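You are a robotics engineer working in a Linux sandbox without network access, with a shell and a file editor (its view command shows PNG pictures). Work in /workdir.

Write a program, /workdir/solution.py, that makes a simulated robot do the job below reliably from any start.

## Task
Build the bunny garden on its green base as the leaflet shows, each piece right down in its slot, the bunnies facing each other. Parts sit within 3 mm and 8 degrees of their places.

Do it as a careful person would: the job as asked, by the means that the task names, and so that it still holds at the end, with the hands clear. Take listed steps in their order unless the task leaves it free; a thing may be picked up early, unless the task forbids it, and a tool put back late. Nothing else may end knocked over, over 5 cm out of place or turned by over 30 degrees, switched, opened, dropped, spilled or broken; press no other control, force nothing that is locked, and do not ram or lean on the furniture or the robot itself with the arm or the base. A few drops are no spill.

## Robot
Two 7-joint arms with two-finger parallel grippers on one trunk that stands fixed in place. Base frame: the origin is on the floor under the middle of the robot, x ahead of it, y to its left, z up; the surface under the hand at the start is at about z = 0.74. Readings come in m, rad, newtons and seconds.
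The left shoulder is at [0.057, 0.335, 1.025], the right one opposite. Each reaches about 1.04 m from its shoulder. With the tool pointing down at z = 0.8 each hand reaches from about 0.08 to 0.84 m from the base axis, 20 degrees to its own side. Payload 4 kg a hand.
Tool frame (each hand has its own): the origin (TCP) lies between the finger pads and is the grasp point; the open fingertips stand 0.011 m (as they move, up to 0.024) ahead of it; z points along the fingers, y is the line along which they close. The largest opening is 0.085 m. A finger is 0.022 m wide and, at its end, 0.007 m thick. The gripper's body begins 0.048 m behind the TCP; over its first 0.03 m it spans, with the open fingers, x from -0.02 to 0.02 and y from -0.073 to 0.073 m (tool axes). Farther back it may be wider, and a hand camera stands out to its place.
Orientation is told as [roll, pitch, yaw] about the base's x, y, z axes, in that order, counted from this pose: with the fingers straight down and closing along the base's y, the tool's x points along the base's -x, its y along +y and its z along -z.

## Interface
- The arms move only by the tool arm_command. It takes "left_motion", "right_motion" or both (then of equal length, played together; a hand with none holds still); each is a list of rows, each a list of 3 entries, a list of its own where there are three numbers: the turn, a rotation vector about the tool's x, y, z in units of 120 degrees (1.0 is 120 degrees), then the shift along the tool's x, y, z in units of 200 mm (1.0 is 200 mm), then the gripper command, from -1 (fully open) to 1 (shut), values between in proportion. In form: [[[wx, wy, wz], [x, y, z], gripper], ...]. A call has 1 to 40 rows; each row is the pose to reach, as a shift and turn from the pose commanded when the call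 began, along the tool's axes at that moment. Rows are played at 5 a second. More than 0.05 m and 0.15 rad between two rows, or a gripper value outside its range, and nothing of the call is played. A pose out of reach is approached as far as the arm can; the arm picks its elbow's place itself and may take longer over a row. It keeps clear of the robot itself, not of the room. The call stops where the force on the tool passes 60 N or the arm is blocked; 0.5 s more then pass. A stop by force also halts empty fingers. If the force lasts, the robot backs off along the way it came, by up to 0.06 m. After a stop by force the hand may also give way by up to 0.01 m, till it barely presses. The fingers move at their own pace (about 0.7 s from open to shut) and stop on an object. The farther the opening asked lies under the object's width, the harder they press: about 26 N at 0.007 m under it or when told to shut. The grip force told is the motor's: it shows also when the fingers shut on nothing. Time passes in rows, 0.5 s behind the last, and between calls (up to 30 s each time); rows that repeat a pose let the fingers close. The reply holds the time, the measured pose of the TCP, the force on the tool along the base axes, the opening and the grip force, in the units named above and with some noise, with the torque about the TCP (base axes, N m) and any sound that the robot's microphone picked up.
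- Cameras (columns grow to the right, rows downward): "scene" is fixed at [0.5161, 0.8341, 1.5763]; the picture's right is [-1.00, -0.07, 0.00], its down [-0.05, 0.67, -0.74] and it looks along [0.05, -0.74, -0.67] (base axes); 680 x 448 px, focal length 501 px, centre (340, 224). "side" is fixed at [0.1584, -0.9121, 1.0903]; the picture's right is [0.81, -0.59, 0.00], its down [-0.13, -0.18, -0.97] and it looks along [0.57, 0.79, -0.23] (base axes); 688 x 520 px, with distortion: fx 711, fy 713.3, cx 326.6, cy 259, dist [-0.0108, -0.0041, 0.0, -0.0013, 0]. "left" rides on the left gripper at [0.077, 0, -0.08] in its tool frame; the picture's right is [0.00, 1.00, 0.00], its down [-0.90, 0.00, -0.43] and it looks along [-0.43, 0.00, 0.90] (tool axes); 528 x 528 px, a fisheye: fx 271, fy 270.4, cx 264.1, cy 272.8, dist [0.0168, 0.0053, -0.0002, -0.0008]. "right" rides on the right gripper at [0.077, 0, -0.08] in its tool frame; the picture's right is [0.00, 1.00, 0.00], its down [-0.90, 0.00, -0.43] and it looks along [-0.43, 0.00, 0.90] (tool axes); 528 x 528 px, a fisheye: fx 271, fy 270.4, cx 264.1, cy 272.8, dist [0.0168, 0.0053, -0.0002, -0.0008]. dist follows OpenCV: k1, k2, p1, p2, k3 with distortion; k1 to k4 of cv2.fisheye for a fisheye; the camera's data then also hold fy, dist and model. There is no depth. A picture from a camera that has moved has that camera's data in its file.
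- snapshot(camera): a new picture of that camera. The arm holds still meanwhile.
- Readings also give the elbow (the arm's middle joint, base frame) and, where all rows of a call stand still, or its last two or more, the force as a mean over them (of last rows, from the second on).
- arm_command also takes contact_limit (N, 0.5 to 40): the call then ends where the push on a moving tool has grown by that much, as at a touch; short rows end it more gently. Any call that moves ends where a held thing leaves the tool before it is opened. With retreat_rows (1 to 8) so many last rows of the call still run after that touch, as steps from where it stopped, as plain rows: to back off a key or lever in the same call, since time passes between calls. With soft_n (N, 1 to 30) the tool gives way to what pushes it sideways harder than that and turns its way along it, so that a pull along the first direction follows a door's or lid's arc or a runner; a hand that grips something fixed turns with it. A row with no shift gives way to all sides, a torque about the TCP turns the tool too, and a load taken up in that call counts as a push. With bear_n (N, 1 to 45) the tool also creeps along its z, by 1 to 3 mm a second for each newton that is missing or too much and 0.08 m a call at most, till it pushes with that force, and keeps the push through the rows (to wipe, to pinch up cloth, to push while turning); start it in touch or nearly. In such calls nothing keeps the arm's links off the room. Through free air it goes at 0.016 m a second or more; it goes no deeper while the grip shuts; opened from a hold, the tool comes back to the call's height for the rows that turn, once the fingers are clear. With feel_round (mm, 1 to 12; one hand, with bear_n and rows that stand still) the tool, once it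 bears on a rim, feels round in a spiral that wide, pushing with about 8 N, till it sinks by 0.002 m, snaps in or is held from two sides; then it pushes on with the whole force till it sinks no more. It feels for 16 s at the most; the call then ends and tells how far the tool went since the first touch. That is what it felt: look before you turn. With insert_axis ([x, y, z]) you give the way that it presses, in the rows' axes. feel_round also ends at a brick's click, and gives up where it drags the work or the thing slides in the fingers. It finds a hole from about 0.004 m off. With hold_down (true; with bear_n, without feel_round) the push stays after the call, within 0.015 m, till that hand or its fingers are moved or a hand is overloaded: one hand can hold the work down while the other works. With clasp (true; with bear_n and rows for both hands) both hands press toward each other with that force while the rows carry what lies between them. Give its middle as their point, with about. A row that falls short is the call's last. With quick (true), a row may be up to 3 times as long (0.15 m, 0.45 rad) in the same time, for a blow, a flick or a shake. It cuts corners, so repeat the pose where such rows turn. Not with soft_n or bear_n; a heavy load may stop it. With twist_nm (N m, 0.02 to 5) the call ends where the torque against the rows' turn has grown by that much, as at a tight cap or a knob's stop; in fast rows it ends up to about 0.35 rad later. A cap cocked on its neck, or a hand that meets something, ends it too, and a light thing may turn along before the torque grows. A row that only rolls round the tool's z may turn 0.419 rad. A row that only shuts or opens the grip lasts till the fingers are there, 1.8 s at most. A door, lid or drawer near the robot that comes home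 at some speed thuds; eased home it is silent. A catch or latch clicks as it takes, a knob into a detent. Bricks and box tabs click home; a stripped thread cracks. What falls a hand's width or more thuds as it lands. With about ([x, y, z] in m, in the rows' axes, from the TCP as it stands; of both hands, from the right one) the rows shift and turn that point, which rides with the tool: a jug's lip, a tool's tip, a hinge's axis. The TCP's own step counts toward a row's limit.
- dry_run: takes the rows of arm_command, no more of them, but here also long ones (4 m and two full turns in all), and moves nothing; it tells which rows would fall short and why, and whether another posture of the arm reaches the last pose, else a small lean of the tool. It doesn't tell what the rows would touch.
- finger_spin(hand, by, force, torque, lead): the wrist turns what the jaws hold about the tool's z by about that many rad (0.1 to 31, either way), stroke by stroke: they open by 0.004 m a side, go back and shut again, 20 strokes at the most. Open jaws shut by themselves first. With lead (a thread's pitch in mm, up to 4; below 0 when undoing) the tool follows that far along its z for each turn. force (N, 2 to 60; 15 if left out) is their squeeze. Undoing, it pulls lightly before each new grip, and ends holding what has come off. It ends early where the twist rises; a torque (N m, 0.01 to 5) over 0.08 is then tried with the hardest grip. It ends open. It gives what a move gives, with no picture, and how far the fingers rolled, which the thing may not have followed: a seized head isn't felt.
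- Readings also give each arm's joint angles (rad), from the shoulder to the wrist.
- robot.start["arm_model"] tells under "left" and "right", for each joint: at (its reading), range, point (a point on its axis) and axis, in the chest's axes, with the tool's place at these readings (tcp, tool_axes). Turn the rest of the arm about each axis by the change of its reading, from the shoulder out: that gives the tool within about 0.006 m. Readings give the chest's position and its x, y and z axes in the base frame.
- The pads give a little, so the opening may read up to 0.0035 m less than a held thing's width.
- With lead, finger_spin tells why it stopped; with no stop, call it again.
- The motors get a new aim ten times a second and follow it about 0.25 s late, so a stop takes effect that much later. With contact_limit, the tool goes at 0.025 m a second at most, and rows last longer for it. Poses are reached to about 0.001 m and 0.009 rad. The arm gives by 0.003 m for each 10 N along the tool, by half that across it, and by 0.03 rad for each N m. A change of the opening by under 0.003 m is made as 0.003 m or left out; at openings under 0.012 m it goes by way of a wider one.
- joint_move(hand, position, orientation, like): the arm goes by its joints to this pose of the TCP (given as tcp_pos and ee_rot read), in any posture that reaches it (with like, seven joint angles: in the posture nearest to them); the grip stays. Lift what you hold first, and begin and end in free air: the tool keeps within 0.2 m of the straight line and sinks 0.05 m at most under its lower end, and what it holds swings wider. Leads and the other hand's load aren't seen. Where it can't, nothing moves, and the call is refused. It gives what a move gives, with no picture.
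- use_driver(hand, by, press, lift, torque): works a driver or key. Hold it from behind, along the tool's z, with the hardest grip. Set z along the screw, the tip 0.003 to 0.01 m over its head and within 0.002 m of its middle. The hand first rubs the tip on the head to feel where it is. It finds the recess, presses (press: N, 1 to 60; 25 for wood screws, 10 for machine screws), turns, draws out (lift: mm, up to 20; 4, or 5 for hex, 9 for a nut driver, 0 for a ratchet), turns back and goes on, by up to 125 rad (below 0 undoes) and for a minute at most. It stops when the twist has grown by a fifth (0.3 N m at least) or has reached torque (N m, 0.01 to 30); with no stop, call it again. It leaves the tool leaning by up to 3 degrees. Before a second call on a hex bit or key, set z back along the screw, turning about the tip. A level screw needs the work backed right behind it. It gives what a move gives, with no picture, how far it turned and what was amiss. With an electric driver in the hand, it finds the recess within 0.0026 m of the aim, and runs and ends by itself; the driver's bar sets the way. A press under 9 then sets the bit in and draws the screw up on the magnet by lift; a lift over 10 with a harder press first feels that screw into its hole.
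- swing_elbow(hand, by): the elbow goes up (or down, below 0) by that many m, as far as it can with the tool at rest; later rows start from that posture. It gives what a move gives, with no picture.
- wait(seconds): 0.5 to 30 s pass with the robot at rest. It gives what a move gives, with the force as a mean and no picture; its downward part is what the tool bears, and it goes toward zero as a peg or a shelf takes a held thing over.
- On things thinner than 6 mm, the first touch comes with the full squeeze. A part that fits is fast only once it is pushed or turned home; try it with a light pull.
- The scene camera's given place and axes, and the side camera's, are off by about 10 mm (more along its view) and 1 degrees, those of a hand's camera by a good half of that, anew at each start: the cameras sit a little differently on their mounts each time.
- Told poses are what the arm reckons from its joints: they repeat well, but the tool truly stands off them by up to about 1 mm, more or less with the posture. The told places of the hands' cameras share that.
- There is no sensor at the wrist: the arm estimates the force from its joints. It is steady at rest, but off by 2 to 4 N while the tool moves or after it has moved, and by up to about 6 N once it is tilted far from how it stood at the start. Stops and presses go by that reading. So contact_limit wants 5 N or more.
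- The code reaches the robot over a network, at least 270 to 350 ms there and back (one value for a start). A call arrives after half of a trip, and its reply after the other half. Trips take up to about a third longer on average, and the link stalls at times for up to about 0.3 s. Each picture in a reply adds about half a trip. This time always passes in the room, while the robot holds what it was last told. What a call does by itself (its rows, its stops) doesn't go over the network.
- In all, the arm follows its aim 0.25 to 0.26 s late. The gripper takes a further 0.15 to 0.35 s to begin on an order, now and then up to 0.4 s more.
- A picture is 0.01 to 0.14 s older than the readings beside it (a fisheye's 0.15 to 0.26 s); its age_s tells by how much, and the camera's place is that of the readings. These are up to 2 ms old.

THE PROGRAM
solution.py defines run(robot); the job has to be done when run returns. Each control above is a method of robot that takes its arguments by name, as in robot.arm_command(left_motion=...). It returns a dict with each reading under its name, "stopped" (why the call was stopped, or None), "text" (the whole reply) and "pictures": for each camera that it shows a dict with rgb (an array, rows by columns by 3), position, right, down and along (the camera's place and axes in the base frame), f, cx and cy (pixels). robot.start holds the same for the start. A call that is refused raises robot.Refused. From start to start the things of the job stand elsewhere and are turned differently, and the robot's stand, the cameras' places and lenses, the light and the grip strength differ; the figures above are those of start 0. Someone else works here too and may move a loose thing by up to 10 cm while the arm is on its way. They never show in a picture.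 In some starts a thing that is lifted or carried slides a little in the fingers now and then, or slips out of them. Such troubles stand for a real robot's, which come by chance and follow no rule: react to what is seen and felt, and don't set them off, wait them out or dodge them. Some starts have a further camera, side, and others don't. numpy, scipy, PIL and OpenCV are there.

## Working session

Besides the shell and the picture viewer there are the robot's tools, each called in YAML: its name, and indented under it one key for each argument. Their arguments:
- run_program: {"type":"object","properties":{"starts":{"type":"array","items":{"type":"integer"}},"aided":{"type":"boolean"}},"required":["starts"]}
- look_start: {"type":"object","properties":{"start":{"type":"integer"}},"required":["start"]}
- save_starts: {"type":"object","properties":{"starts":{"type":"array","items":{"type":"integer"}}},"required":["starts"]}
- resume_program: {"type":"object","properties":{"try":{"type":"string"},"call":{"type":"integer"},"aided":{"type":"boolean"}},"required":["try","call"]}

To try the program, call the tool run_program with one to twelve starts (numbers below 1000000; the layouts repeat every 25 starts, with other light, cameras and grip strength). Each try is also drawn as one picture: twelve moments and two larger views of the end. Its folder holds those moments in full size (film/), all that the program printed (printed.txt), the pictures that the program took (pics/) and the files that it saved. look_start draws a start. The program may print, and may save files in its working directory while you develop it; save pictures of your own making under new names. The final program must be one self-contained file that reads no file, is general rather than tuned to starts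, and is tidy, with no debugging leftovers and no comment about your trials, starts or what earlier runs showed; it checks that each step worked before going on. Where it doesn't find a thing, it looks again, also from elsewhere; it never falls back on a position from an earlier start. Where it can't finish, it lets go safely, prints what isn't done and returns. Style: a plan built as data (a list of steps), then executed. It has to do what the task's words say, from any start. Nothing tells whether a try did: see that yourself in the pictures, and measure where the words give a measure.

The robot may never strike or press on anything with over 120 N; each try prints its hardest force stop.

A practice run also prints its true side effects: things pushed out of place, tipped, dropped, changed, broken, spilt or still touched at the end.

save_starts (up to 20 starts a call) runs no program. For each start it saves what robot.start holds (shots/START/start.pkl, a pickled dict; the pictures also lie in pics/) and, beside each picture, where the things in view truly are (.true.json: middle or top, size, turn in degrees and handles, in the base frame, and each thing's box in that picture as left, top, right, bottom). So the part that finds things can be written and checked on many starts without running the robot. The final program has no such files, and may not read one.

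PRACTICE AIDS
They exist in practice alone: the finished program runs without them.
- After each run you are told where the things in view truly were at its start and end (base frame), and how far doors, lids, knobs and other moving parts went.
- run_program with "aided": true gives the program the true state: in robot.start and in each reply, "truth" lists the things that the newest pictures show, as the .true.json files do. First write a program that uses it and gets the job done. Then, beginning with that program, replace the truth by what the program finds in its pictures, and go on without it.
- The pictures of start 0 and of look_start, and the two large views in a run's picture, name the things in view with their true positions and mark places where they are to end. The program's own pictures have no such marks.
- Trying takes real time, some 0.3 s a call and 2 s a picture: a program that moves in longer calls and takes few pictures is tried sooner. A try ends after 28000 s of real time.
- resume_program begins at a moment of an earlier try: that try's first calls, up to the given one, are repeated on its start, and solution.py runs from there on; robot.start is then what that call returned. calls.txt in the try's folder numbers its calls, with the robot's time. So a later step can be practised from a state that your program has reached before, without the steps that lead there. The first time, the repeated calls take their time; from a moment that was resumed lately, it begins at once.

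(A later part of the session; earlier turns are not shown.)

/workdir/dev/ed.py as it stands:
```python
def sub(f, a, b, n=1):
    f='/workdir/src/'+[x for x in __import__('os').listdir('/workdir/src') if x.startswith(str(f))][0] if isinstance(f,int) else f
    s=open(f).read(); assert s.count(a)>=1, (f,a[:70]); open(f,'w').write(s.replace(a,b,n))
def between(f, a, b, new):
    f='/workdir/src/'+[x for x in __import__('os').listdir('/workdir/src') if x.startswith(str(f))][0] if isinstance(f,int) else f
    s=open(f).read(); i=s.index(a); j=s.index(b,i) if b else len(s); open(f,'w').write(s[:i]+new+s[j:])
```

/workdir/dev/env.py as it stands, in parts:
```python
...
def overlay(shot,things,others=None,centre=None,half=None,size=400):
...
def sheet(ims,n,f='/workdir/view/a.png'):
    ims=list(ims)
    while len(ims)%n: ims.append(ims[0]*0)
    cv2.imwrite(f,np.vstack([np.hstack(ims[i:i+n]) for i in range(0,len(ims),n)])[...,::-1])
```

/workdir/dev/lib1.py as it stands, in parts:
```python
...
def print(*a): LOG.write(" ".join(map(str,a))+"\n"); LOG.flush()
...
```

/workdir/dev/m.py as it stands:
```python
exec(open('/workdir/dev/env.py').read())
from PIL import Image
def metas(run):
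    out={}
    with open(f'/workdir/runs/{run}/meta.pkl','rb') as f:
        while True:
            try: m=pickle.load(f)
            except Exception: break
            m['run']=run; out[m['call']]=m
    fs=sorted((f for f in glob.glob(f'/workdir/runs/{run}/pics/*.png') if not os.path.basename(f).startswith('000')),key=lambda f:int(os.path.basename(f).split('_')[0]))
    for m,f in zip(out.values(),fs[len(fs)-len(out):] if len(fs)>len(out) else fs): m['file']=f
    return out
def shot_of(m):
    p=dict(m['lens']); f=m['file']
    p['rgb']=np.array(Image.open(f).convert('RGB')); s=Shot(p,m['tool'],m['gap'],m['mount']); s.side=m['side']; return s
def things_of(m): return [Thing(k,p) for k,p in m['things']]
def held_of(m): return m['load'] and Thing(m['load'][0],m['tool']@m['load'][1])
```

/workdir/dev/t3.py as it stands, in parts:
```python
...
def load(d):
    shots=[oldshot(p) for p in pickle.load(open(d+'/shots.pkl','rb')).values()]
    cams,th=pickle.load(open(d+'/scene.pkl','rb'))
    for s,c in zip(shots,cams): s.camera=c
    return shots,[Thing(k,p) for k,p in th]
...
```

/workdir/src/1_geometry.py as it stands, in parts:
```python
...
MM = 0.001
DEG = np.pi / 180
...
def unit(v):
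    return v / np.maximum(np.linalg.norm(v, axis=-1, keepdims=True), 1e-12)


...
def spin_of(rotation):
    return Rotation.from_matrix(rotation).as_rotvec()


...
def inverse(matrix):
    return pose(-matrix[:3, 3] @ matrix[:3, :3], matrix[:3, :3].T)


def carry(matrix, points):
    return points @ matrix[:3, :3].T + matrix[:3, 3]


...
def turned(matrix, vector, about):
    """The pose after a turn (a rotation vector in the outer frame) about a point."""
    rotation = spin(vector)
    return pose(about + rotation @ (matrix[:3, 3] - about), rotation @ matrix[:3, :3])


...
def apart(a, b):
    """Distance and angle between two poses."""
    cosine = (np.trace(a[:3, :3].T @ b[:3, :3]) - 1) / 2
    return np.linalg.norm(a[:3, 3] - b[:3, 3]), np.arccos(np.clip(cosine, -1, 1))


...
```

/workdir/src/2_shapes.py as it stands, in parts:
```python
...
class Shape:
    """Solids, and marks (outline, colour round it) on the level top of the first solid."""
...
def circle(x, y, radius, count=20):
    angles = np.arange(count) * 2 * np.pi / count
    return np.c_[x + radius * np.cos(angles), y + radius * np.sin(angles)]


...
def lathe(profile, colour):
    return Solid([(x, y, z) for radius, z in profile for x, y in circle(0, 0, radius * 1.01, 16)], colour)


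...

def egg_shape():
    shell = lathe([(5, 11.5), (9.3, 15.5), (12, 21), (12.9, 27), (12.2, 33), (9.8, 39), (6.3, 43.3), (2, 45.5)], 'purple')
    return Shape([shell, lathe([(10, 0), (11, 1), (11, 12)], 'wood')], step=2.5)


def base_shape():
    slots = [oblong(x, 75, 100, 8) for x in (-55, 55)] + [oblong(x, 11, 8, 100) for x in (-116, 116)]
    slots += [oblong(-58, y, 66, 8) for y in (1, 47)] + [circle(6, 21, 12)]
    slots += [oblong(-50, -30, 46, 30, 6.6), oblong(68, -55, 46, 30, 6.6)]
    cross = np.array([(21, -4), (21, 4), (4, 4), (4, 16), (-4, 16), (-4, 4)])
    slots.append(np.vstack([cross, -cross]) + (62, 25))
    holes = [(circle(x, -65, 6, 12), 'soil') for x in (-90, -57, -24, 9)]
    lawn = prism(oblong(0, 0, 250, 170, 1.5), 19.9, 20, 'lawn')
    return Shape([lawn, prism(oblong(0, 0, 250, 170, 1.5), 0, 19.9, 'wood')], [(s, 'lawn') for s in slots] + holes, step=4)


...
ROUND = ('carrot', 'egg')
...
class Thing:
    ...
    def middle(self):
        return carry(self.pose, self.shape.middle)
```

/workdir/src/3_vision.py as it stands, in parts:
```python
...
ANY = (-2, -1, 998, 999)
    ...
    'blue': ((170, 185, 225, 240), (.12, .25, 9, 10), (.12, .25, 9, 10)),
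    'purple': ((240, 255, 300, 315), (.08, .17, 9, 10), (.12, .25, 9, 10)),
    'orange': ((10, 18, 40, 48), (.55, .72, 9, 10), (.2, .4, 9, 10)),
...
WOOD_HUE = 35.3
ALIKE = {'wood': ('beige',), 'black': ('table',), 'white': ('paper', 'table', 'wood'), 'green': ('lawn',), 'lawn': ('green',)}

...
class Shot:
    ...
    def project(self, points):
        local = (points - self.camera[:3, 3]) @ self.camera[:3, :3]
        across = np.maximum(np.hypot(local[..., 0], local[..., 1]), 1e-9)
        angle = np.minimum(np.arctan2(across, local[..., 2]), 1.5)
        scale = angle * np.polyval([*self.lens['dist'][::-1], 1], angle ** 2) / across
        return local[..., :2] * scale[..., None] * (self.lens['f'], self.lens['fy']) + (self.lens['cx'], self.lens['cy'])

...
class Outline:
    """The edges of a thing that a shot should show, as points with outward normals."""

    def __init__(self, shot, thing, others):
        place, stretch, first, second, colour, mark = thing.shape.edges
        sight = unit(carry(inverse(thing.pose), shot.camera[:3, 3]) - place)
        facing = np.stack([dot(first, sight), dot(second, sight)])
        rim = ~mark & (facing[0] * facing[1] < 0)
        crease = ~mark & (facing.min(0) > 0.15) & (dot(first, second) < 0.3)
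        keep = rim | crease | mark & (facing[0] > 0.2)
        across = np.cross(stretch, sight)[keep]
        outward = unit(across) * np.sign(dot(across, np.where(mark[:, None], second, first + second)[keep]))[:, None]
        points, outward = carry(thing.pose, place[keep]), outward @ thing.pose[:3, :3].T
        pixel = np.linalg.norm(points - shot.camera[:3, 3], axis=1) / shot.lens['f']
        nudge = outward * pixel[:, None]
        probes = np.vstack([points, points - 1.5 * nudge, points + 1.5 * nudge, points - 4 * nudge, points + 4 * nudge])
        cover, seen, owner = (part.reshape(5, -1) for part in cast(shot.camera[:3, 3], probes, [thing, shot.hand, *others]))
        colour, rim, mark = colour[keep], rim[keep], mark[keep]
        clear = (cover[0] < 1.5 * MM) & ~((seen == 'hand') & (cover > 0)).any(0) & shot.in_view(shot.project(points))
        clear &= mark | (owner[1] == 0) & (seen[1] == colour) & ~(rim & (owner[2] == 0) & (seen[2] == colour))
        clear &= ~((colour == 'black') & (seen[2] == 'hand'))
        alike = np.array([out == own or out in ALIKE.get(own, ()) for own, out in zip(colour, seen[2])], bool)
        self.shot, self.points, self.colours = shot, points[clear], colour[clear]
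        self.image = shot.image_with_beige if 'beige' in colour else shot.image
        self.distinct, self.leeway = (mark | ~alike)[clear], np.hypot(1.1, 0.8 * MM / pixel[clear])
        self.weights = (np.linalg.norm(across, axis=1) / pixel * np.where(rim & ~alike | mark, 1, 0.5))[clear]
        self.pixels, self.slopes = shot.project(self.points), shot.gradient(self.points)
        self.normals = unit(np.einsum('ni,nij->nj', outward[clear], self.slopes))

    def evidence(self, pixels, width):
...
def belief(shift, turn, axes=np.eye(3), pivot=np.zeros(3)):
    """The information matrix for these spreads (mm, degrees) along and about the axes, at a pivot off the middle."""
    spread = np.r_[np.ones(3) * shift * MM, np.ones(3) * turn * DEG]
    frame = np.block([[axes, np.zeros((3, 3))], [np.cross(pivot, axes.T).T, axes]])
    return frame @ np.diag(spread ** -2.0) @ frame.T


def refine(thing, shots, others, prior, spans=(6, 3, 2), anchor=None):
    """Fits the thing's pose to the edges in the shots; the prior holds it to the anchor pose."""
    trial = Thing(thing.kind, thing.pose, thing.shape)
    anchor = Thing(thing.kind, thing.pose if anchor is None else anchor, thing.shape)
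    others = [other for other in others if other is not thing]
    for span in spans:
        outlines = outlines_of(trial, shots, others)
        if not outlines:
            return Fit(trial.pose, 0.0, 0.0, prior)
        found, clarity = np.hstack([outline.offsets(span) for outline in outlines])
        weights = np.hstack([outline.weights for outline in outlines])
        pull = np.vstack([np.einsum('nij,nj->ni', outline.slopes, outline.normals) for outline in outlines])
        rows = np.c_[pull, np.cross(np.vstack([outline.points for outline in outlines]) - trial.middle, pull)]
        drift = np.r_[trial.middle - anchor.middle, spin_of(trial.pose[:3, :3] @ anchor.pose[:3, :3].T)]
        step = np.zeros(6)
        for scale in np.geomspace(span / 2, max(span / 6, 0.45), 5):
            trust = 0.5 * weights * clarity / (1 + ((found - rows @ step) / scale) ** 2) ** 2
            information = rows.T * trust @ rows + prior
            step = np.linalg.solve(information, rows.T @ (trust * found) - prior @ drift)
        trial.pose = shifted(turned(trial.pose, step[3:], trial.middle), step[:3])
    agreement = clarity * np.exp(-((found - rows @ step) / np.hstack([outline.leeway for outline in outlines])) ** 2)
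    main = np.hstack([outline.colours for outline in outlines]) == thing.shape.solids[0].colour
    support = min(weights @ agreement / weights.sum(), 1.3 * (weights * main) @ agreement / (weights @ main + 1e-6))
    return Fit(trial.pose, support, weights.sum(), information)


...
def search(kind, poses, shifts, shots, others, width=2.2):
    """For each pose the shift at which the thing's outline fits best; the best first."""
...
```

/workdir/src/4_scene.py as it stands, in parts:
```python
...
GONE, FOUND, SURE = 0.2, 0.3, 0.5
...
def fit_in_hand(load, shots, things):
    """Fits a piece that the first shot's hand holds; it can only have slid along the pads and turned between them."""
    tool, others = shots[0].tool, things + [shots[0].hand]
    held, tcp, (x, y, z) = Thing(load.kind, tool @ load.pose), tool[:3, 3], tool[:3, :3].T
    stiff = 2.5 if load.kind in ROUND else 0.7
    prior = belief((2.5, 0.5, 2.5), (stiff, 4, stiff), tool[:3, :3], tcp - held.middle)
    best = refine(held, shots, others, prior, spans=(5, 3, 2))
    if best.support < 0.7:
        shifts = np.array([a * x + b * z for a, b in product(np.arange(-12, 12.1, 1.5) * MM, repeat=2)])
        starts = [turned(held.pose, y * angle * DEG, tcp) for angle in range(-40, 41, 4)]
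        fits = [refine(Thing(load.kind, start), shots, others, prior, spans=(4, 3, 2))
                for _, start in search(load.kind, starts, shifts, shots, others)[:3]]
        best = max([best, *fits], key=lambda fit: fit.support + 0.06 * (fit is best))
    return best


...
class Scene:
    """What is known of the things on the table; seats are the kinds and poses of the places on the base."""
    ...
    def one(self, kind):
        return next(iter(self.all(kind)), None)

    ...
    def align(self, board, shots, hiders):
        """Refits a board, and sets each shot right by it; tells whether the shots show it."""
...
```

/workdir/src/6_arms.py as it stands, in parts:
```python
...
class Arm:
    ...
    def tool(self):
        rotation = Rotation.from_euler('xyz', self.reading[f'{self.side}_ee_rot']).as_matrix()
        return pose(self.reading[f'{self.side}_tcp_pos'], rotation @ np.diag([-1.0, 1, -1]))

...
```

View /workdir/view/a.png

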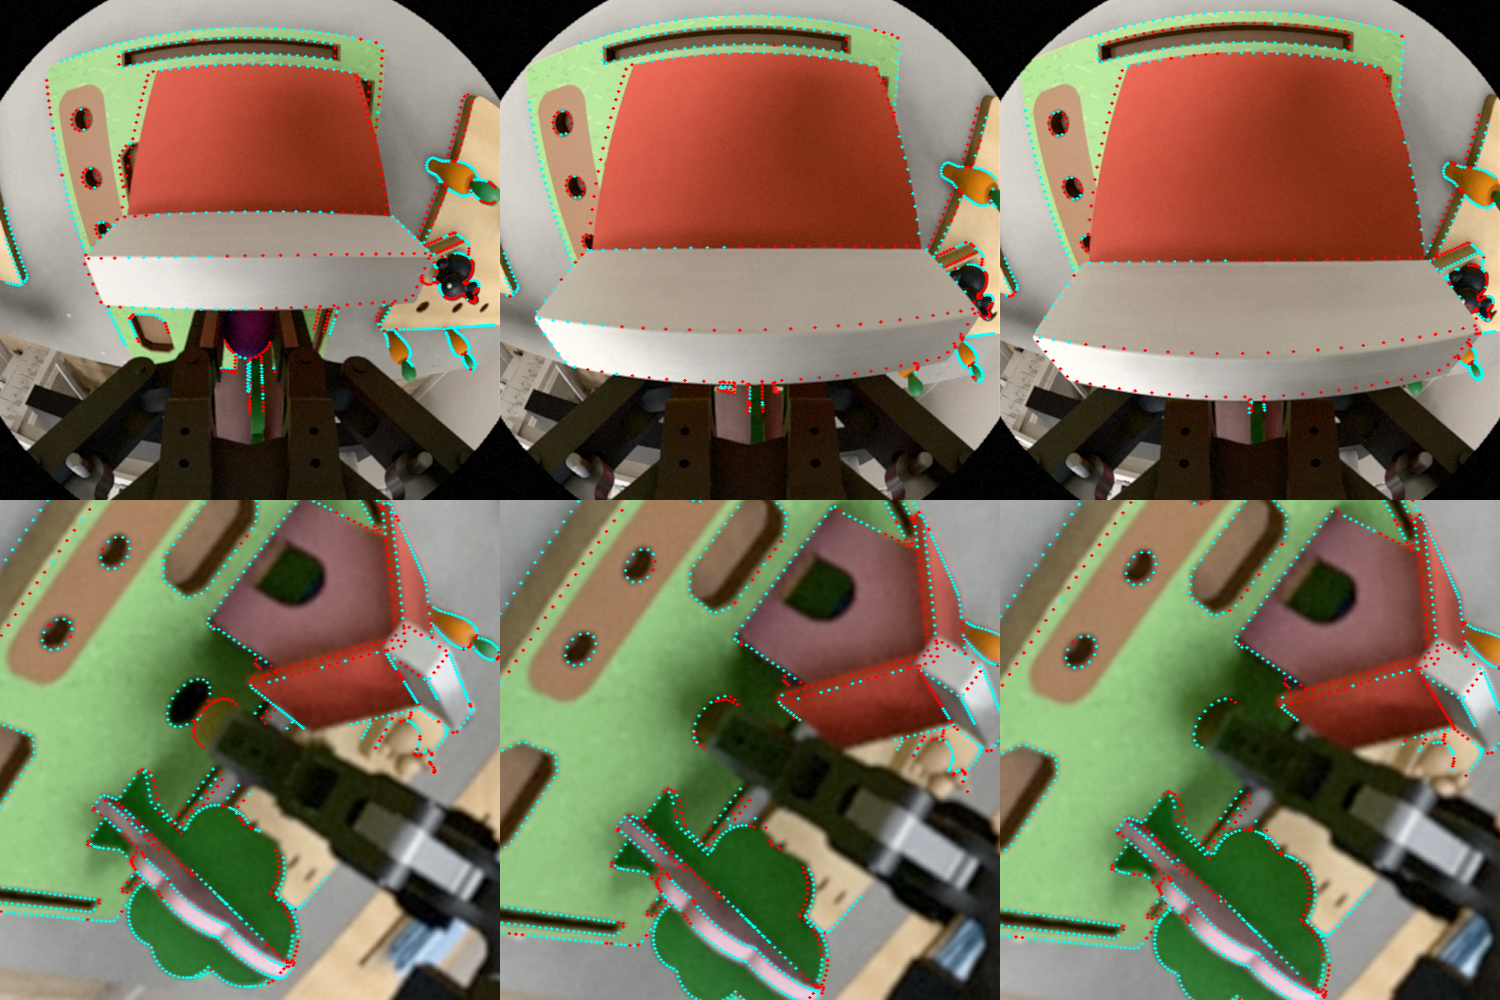

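```bash
cd /workdir && cat > /tmp/b.py <<'E'
exec(open('/workdir/dev/m.py').read())
ims=[]
def crop(s,c,half,size,pts):
    rgb=np.asarray(s.lens['rgb']); rgb=(255*np.clip(rgb/130.,0,1)**.7).astype(np.uint8)
    p=s.project(c); hp=half/np.linalg.norm(c-s.camera[:3,3])*271; k=size/2/hp
    A=np.array([[k,0,size/2-k*p[0]],[0,k,size/2-k*p[1]]]); im=cv2.warpAffine(rgb,A,(size,size),flags=cv2.INTER_CUBIC)
    for P,col in pts:
        for q in s.project(P):
            u=A@np.r_[q,1]; cv2.circle(im,(int(u[0]*16),int(u[1]*16)),16,col,-1,cv2.LINE_AA,4)
    return im
for run,prs in (('011_start5',((194,195),(200,201),(218,219))),('011_start3',((207,208),(228,229),(245,246),(250,251))),('011_start4',((241,242),))):
  M=metas(run)
  for a,b in prs:
    sa,sb=shot_of(M[a]),shot_of(M[b]); h=held_of(M[a]); sc=Scene([]); sc.things=things_of(M[a]); base=sc.one('base')
    sc.align(base,[sa,sb],[sa.hand,h]); h=Thing('egg',sa.tool@M[a]['load'][1])
    hole=carry(base.pose,np.c_[circle(6,21,12,24),np.full(24,20)]*MM); peg=carry(h.pose,np.c_[circle(0,0,11,24),np.full(24,1)]*MM)
    ims.append(crop(sb,(hole.mean(0)+peg.mean(0))/2,.035,380,[(hole,(0,255,255)),(peg,(255,0,0))]))
sheet(ims,4)
E
python3 /tmp/b.py
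```

```text
(no output)
```

View /workdir/view/a.png

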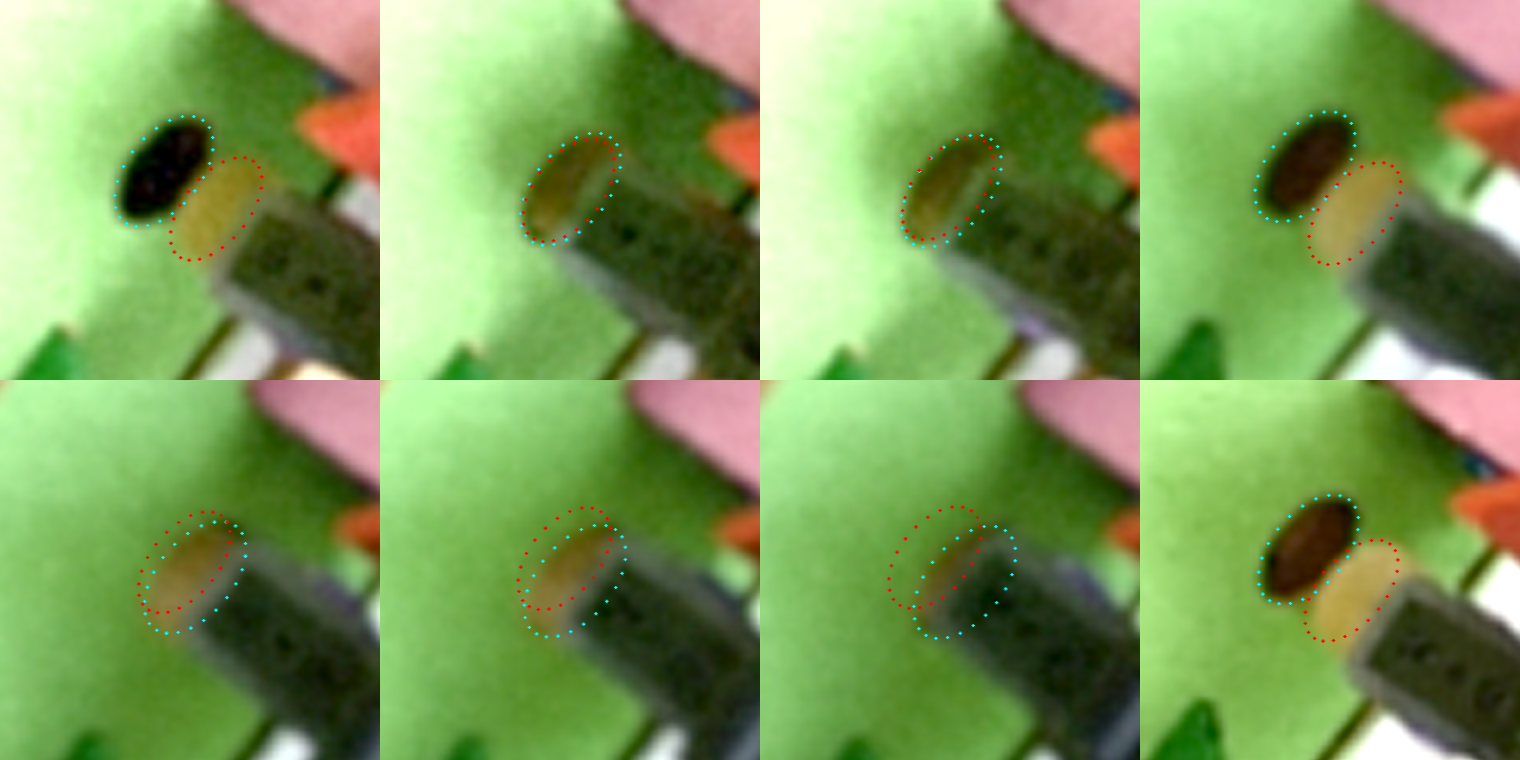

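```bash
cd /workdir && cat > /tmp/b.py <<'E'
exec(open('/workdir/dev/m.py').read())
M=metas('011_start4'); ims=[]
for a in (184,208,231,226):
    s=shot_of(M[a]); th=things_of(M[a]); e=[t for t in th if t.kind=='egg'][0]
    f=refine(e,[s],th,belief(2,3)); e.pose=f.pose; print(a,f.support)
    ims.append(overlay(s,[e],th,e.middle,.032,380))
for a,b in ((194,195),(218,219),(241,242),(249,250)):
    sa,sb=shot_of(M[a]),shot_of(M[b]); h=held_of(M[a]); th=things_of(M[a])
    for s in (sa,sb): ims.append(overlay(s,[h],th+[sa.hand],h.middle,.032,380))
sheet(ims,4)
E
python3 /tmp/b.py
```

```text
184 0.5738235877794264
208 0.5492001596135555
231 0.6025460471832873
226 0.6671535820433226
```

View /workdir/view/a.png

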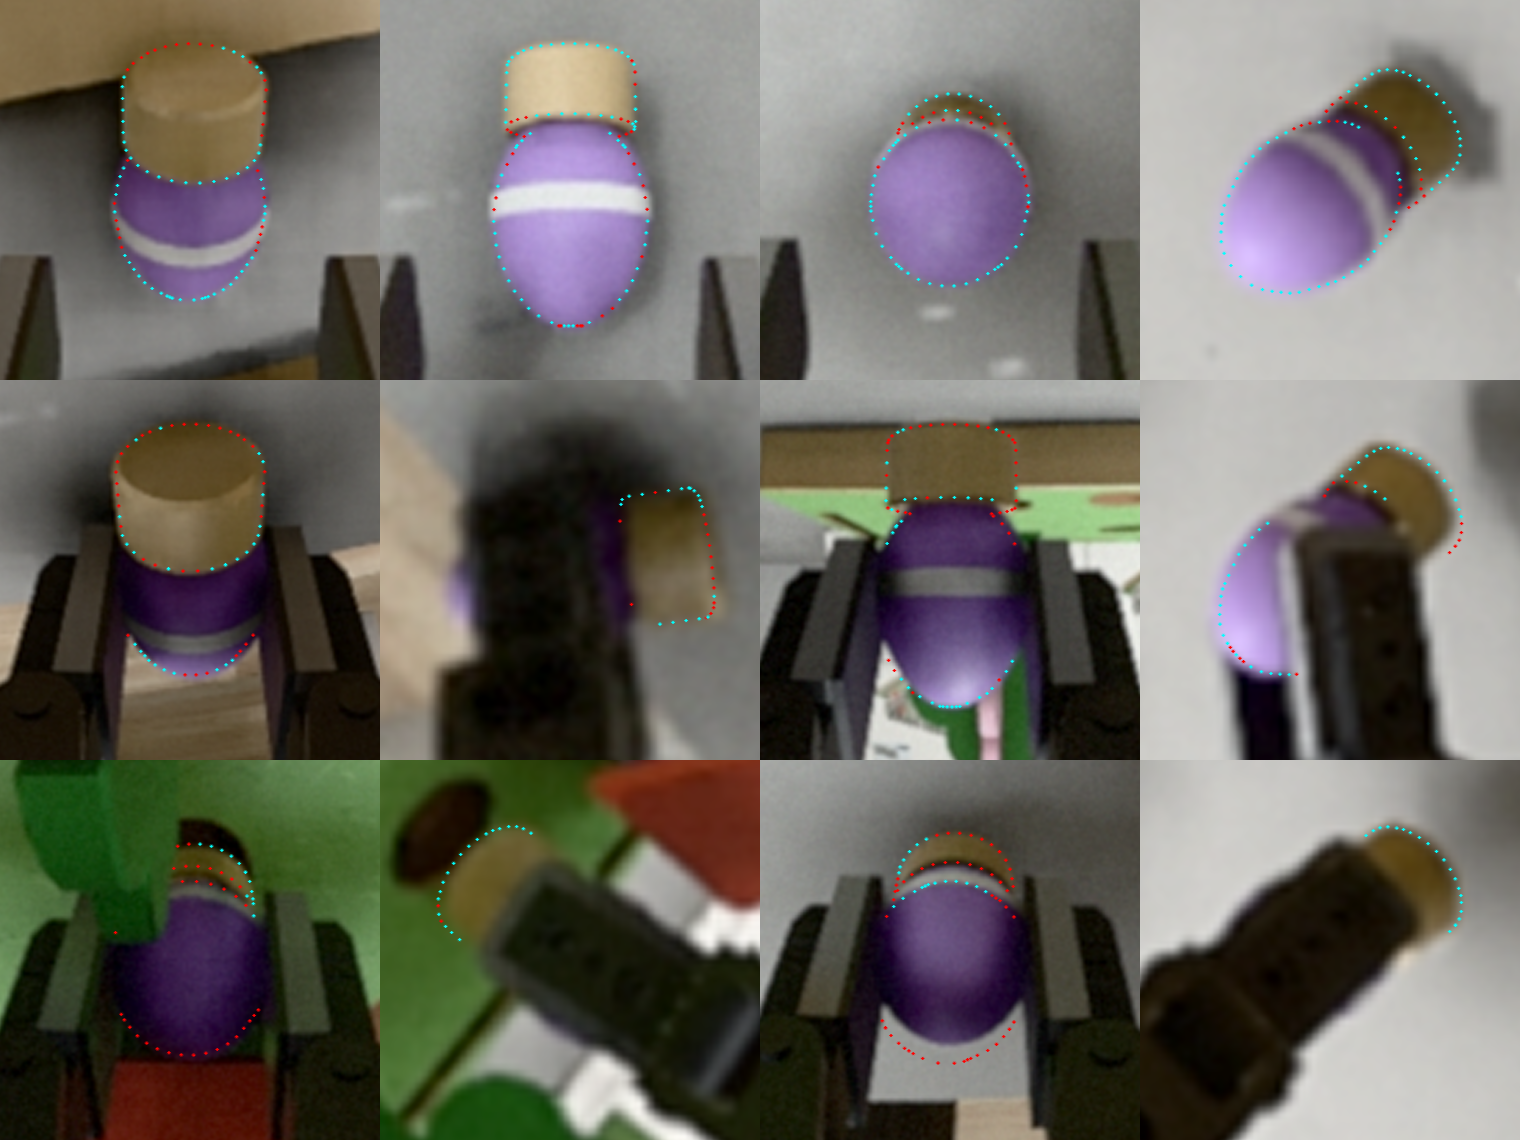

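```bash
cd /workdir && cat > /tmp/e.py <<'E'
exec(open('/workdir/dev/ed.py').read())
between(2,"def egg_shape","def base_shape",'''def egg_shape():
    shell = lathe([(7.8, 12.5), (10.8, 17), (12.5, 22), (12.9, 27), (12.2, 33), (9.8, 39), (6.3, 43.3), (2, 45.7)], 'purple')
    peg = lathe([(10, 0), (11, 1), (11, 12), (10, 13)], 'wood')
    return Shape([shell, peg, lathe([(13.1, 23), (13.4, 27)], 'band')], step=2.5)


''')
sub(3,"'purple': ((240, 255, 300, 315), (.08, .17, 9, 10), (.12, .25, 9, 10)),","'purple': ((240, 255, 300, 320), (.08, .17, 9, 10), (.04, .1, 9, 10)),\n    'band': (ANY, (-2, -1, .2, .35), (.1, .2, 9, 10)),")
sub(3,"""ALIKE = {'wood': ('beige',), 'black': ('table',), 'white': ('paper', 'table', 'wood'), 'green': ('lawn',), 'lawn': ('green',)}""",
"""ALIKE = {'wood': ('beige',), 'black': ('table',), 'green': ('lawn',), 'lawn': ('green',),
         'white': ('paper', 'table', 'wood'), 'band': ('table', 'wood')}""")
sub(3,"""        pixel = np.linalg.norm(points - shot.camera[:3, 3], axis=1) / shot.lens['f']
""","""        finest = np.linalg.norm(points - shot.camera[:3, 3], axis=1) / shot.lens['f']
        pixel = np.maximum(finest, 0.5 * MM)
""")
sub(3,"""        self.normals = unit(np.einsum('ni,nij->nj', outward[clear], self.slopes))
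""","""        normals, zoom = unit(np.einsum('ni,nij->nj', outward[clear], self.slopes)), (pixel / finest)[clear, None]
        self.normals, self.pulls = normals * zoom, np.einsum('nij,nj->ni', self.slopes, normals) / zoom
""")
sub(3,"np.vstack([np.einsum('nij,nj->ni', outline.slopes, outline.normals) for outline in outlines])","np.vstack([outline.pulls for outline in outlines])")
sub(3,'"""The edges of a thing that a shot should show, as points with outward normals."""','"""The edges of a thing that a shot should show, as points with outward normals a pixel or half a millimetre long."""')
between(4,"    stiff = 2.5 if load.kind","\n\nCOUNTS",'''    stiff, frame = 1.5 if load.kind in ROUND else 0.7, (tool[:3, :3], tcp - held.middle)
    firm = refine(held, shots, others, belief((1, 0.5, 1), (stiff, 1.5, stiff), *frame), spans=(4, 3, 2))
    if firm.support > 0.7 or firm.length < 100:
        return firm
    shifts = np.array([a * x + b * z for a, b in product(np.arange(-12, 12.1, 1.5) * MM, repeat=2)])
    starts = [turned(held.pose, y * angle * DEG, tcp) for angle in range(-40, 41, 4)]
    fits = [refine(Thing(load.kind, start), shots, others, belief((2.5, 0.5, 2.5), (stiff, 4, stiff), *frame), spans=(4, 3, 2))
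            for _, start in search(load.kind, starts, shifts, shots, others)[:3]]

    def rating(fit):
        distance, angle = apart(inverse(fit.pose) @ tool, inverse(held.pose) @ tool)
        return fit.merit - 0.04 * (fit is not firm) - 0.005 * distance / MM - 0.003 * angle / DEG

    return max([firm] + [fit for fit in fits if fit.support > FOUND], key=rating)
''')
E
python3 /tmp/e.py; cat > dev/t_hand.py <<'E'
exec(open('/workdir/dev/m.py').read())
for run in sys.argv[2:]:
    M=metas(run); nominal=None
    for k,m in M.items():
        if not m['load']: nominal=None; continue
        if sys.argv[1] not in ('all',m['load'][0]): continue
        if nominal is None: nominal=m['load'][1]
        shots=[shot_of(m)]; sc=Scene([]); sc.things=things_of(m); L=Thing(m['load'][0],nominal)
        if k+1 in M and M[k+1]['side']!=m['side']:
            shots.append(shot_of(M[k+1])); b=sc.one('base')
            if np.linalg.norm(b.middle[:2]-m['tool'][:2,3])<.14: sc.align(b,shots,[shots[0].hand,Thing(L.kind,m['tool']@nominal)])
        f=fit_in_hand(L,shots,sc.things); p=inverse(shots[0].tool)@f.pose
        print(run[-6:],k,L.kind,len(shots),'%.2f %d'%(f.support,f.length),np.round((p-nominal)[:3,3]/MM,1),np.round(spin_of(p[:3,:3]@nominal[:3,:3].T)/DEG,1))
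E
python3 dev/t_hand.py egg 011_start3 011_start4 011_start5
```

```text
start3 180 egg 1 0.75 146 [-0.8  0.8  0.2] [-0.4  0.8 -1.7]
start3 183 egg 2 0.53 217 [-0.1  0.6 -0.9] [-0.5  0.7 -0.5]
start3 204 egg 1 0.76 157 [-0.5  0.3  0.3] [ 0.  -0.8  0.1]
start3 207 egg 2 0.51 147 [-0.3  0.5  0.2] [-0.4  0.3  0.1]
start3 212 egg 1 0.56 167 [-2.   0.3  1.9] [ 0.1 -7.1 -0.1]
start3 214 egg 1 0.64 164 [-2.1  0.3  1.6] [ 0.1 -7.5 -0.1]
start3 216 egg 1 0.81 157 [-2.   0.2  0.8] [ 0.3 -8.7  0. ]
start3 218 egg 1 0.70 155 [-1.   0.5 -0.9] [-0.3 -9.9 -0. ]
start3 220 egg 1 0.60 167 [-2.1  0.3  1.9] [-0.  -7.2 -0.1]
start3 223 egg 2 0.38 166 [-0.7  1.   1.4] [-0.7 -4.9 -0.2]
start3 228 egg 2 0.45 55 [-0.   0.3  0. ] [-0.2 -0.  -0. ]
start3 234 egg 2 0.49 59 [-0.   0.7  0. ] [-0.5  0.  -0.1]
start3 239 egg 2 0.51 55 [0.4 0.5 0.4] [-0.3  0.1 -0.1]
start3 245 egg 2 0.61 47 [-0.4  0.8 -0.3] [-0.6 -0.1 -0.1]
start3 250 egg 2 0.00 0 [0. 0. 0.] [-0.  0. -0.]
start3 255 egg 1 0.63 210 [-1.4  0.3 -0.1] [-0.1 -1.7 -0.1]
start3 257 egg 1 0.58 206 [-1.1  0.  -0.2] [ 0.5 -1.3 -0.2]
start3 259 egg 1 0.64 207 [-1.8  0.3 -0.1] [-0.  -2.2 -0.1]
start4 191 egg 1 0.45 251 [-0.3 -0.2 -0.4] [-0.5 -0.6 -1.1]
start4 194 egg 2 0.68 293 [ 1.2 -0.3 -2.3] [-0.4  1.2 -1.2]
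start4 215 egg 1 0.78 279 [ 1.1  0.3 -1. ] [-0.4  2.  -0.5]
start4 218 egg 2 0.68 278 [-0.3  0.3  0.4] [-0.5  0.2 -0.9]
start4 238 egg 1 0.63 147 [-0.5  0.2 -0.3] [ 0.1 -0.1  0. ]
start4 241 egg 2 0.36 138 [-0.2  0.3 -0.9] [-0.2  0.2 -0. ]
start4 246 egg 1 0.82 139 [-2.   0.2  2. ] [-0.1 -5.9 -0. ]
start4 249 egg 2 0.64 166 [-0.8  0.2  0.1] [ 0.2 -7.3  0.1]
start4 254 egg 1 0.85 52 [-0.4  0.3 -0.2] [-0.2 -0.1 -0. ]
start4 257 egg 2 0.46 87 [ 0.1  0.5 -0.4] [-0.4 -0.   0. ]
start4 285 egg 1 0.70 137 [-0.5  1.1 -1. ] [-1.4  0.5 -0.2]
start4 288 egg 2 0.39 123 [-0.3  1.3 -1.2] [-1.6  0.7 -0.2]
start4 293 egg 1 0.57 126 [-0.5  0.4 -0. ] [-0.5 -8.3 -0. ]
start4 296 egg 2 0.55 166 [ 0.8 -0.4  1.1] [ 0.3 -5.3  0.1]
start4 301 egg 1 0.91 52 [-0.  -0.6  0. ] [ 0.4 -0.1 -0.1]
start4 304 egg 2 0.57 76 [ 0.1 -0.4  0. ] [ 0.3  0.  -0.1]
start4 332 egg 1 0.75 256 [0.5 0.5 0.4] [-0.5  1.3  0.6]
start4 335 egg 2 0.78 311 [0.1 0.8 1. ] [-1.   0.9  0.8]
start5 183 egg 1 0.64 210 [ 0.4  0.5 -0.1] [-0.5  1.2 -0. ]
start5 185 egg 1 0.66 215 [ 0.3  0.1 -0.1] [ 0.3  0.9 -0.1]
start5 187 egg 1 0.85 210 [ 0.3  0.4 -0.1] [-0.2  1.1 -0. ]
start5 189 egg 1 0.77 209 [ 0.4  0.3 -0.1] [-0.   1.1 -0.1]
start5 191 egg 1 0.64 210 [ 0.4  0.5 -0.1] [-0.5  1.2 -0.1]
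start5 194 egg 2 0.46 87 [-0.4  0.4 -0.2] [-0.1 -0.1 -0.1]
start5 200 egg 2 0.00 14 [ 0.  0. -0.] [-0.  0.  0.]
start5 205 egg 1 0.78 216 [0.7 0.3 0.4] [ 0.1  1.3 -0.1]
start5 207 egg 1 0.81 213 [1.1 0.3 0.2] [-0.   1.7 -0.1]
start5 209 egg 1 0.70 212 [1.  0.3 0.2] [-0.1  1.6 -0.1]
start5 211 egg 1 0.65 213 [1.1 0.4 0.1] [-0.2  1.7 -0. ]
start5 214 egg 2 0.46 89 [0.2 0.5 0.2] [-0.2  0.2 -0.1]
start5 218 egg 2 0.00 0 [-0. -0. -0.] [ 0. -0.  0.]
start5 223 egg 1 0.81 213 [-0.3  0.3  0.4] [ 0.1  0.3 -0.1]
start5 225 egg 1 0.76 216 [0.1 0.3 0.2] [ 0.   0.8 -0.1]
start5 227 egg 1 0.70 212 [0.2 0.3 0. ] [-0.1  0.8 -0.1]
```

```bash
cd /workdir && cat > /tmp/b.py <<'E'
exec(open('/workdir/dev/m.py').read())
ims=[]
for run,ks in (('011_start3',(204,207,212,216,255)),('011_start4',(238,241,246,249,293))):
    M=metas(run); nominal=M[ks[0]]['load'][1]
    for a in ks:
        s=shot_of(M[a]); h=Thing('egg',s.tool@nominal); s.lens['rgb']=(255*np.clip(s.lens['rgb']/200.,0,1)**.7).astype(np.uint8)
        ims.append(overlay(s,[h],[s.hand],h.middle,.022,300)); print(a,np.round(M[a]['load'][1][:3,3]/MM,1),M[a]['gap'])
sheet(ims,5)
E
python3 /tmp/b.py
```

```text
204 [-3.5  0.  40.7] 0.026
207 [-3.5  0.  40.7] 0.026
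212 [-3.   0.  41.4] 0.026
216 [-3.   0.  41.4] 0.026
255 [-1.8  0.  43.9] 0.026
238 [-3.5  0.  40.7] 0.0255
241 [-3.5  0.  40.7] 0.0255
246 [-2.8  0.  39.3] 0.0255
249 [-2.8  0.  39.3] 0.0255
293 [-2.4  0.  38.5] 0.0243
```

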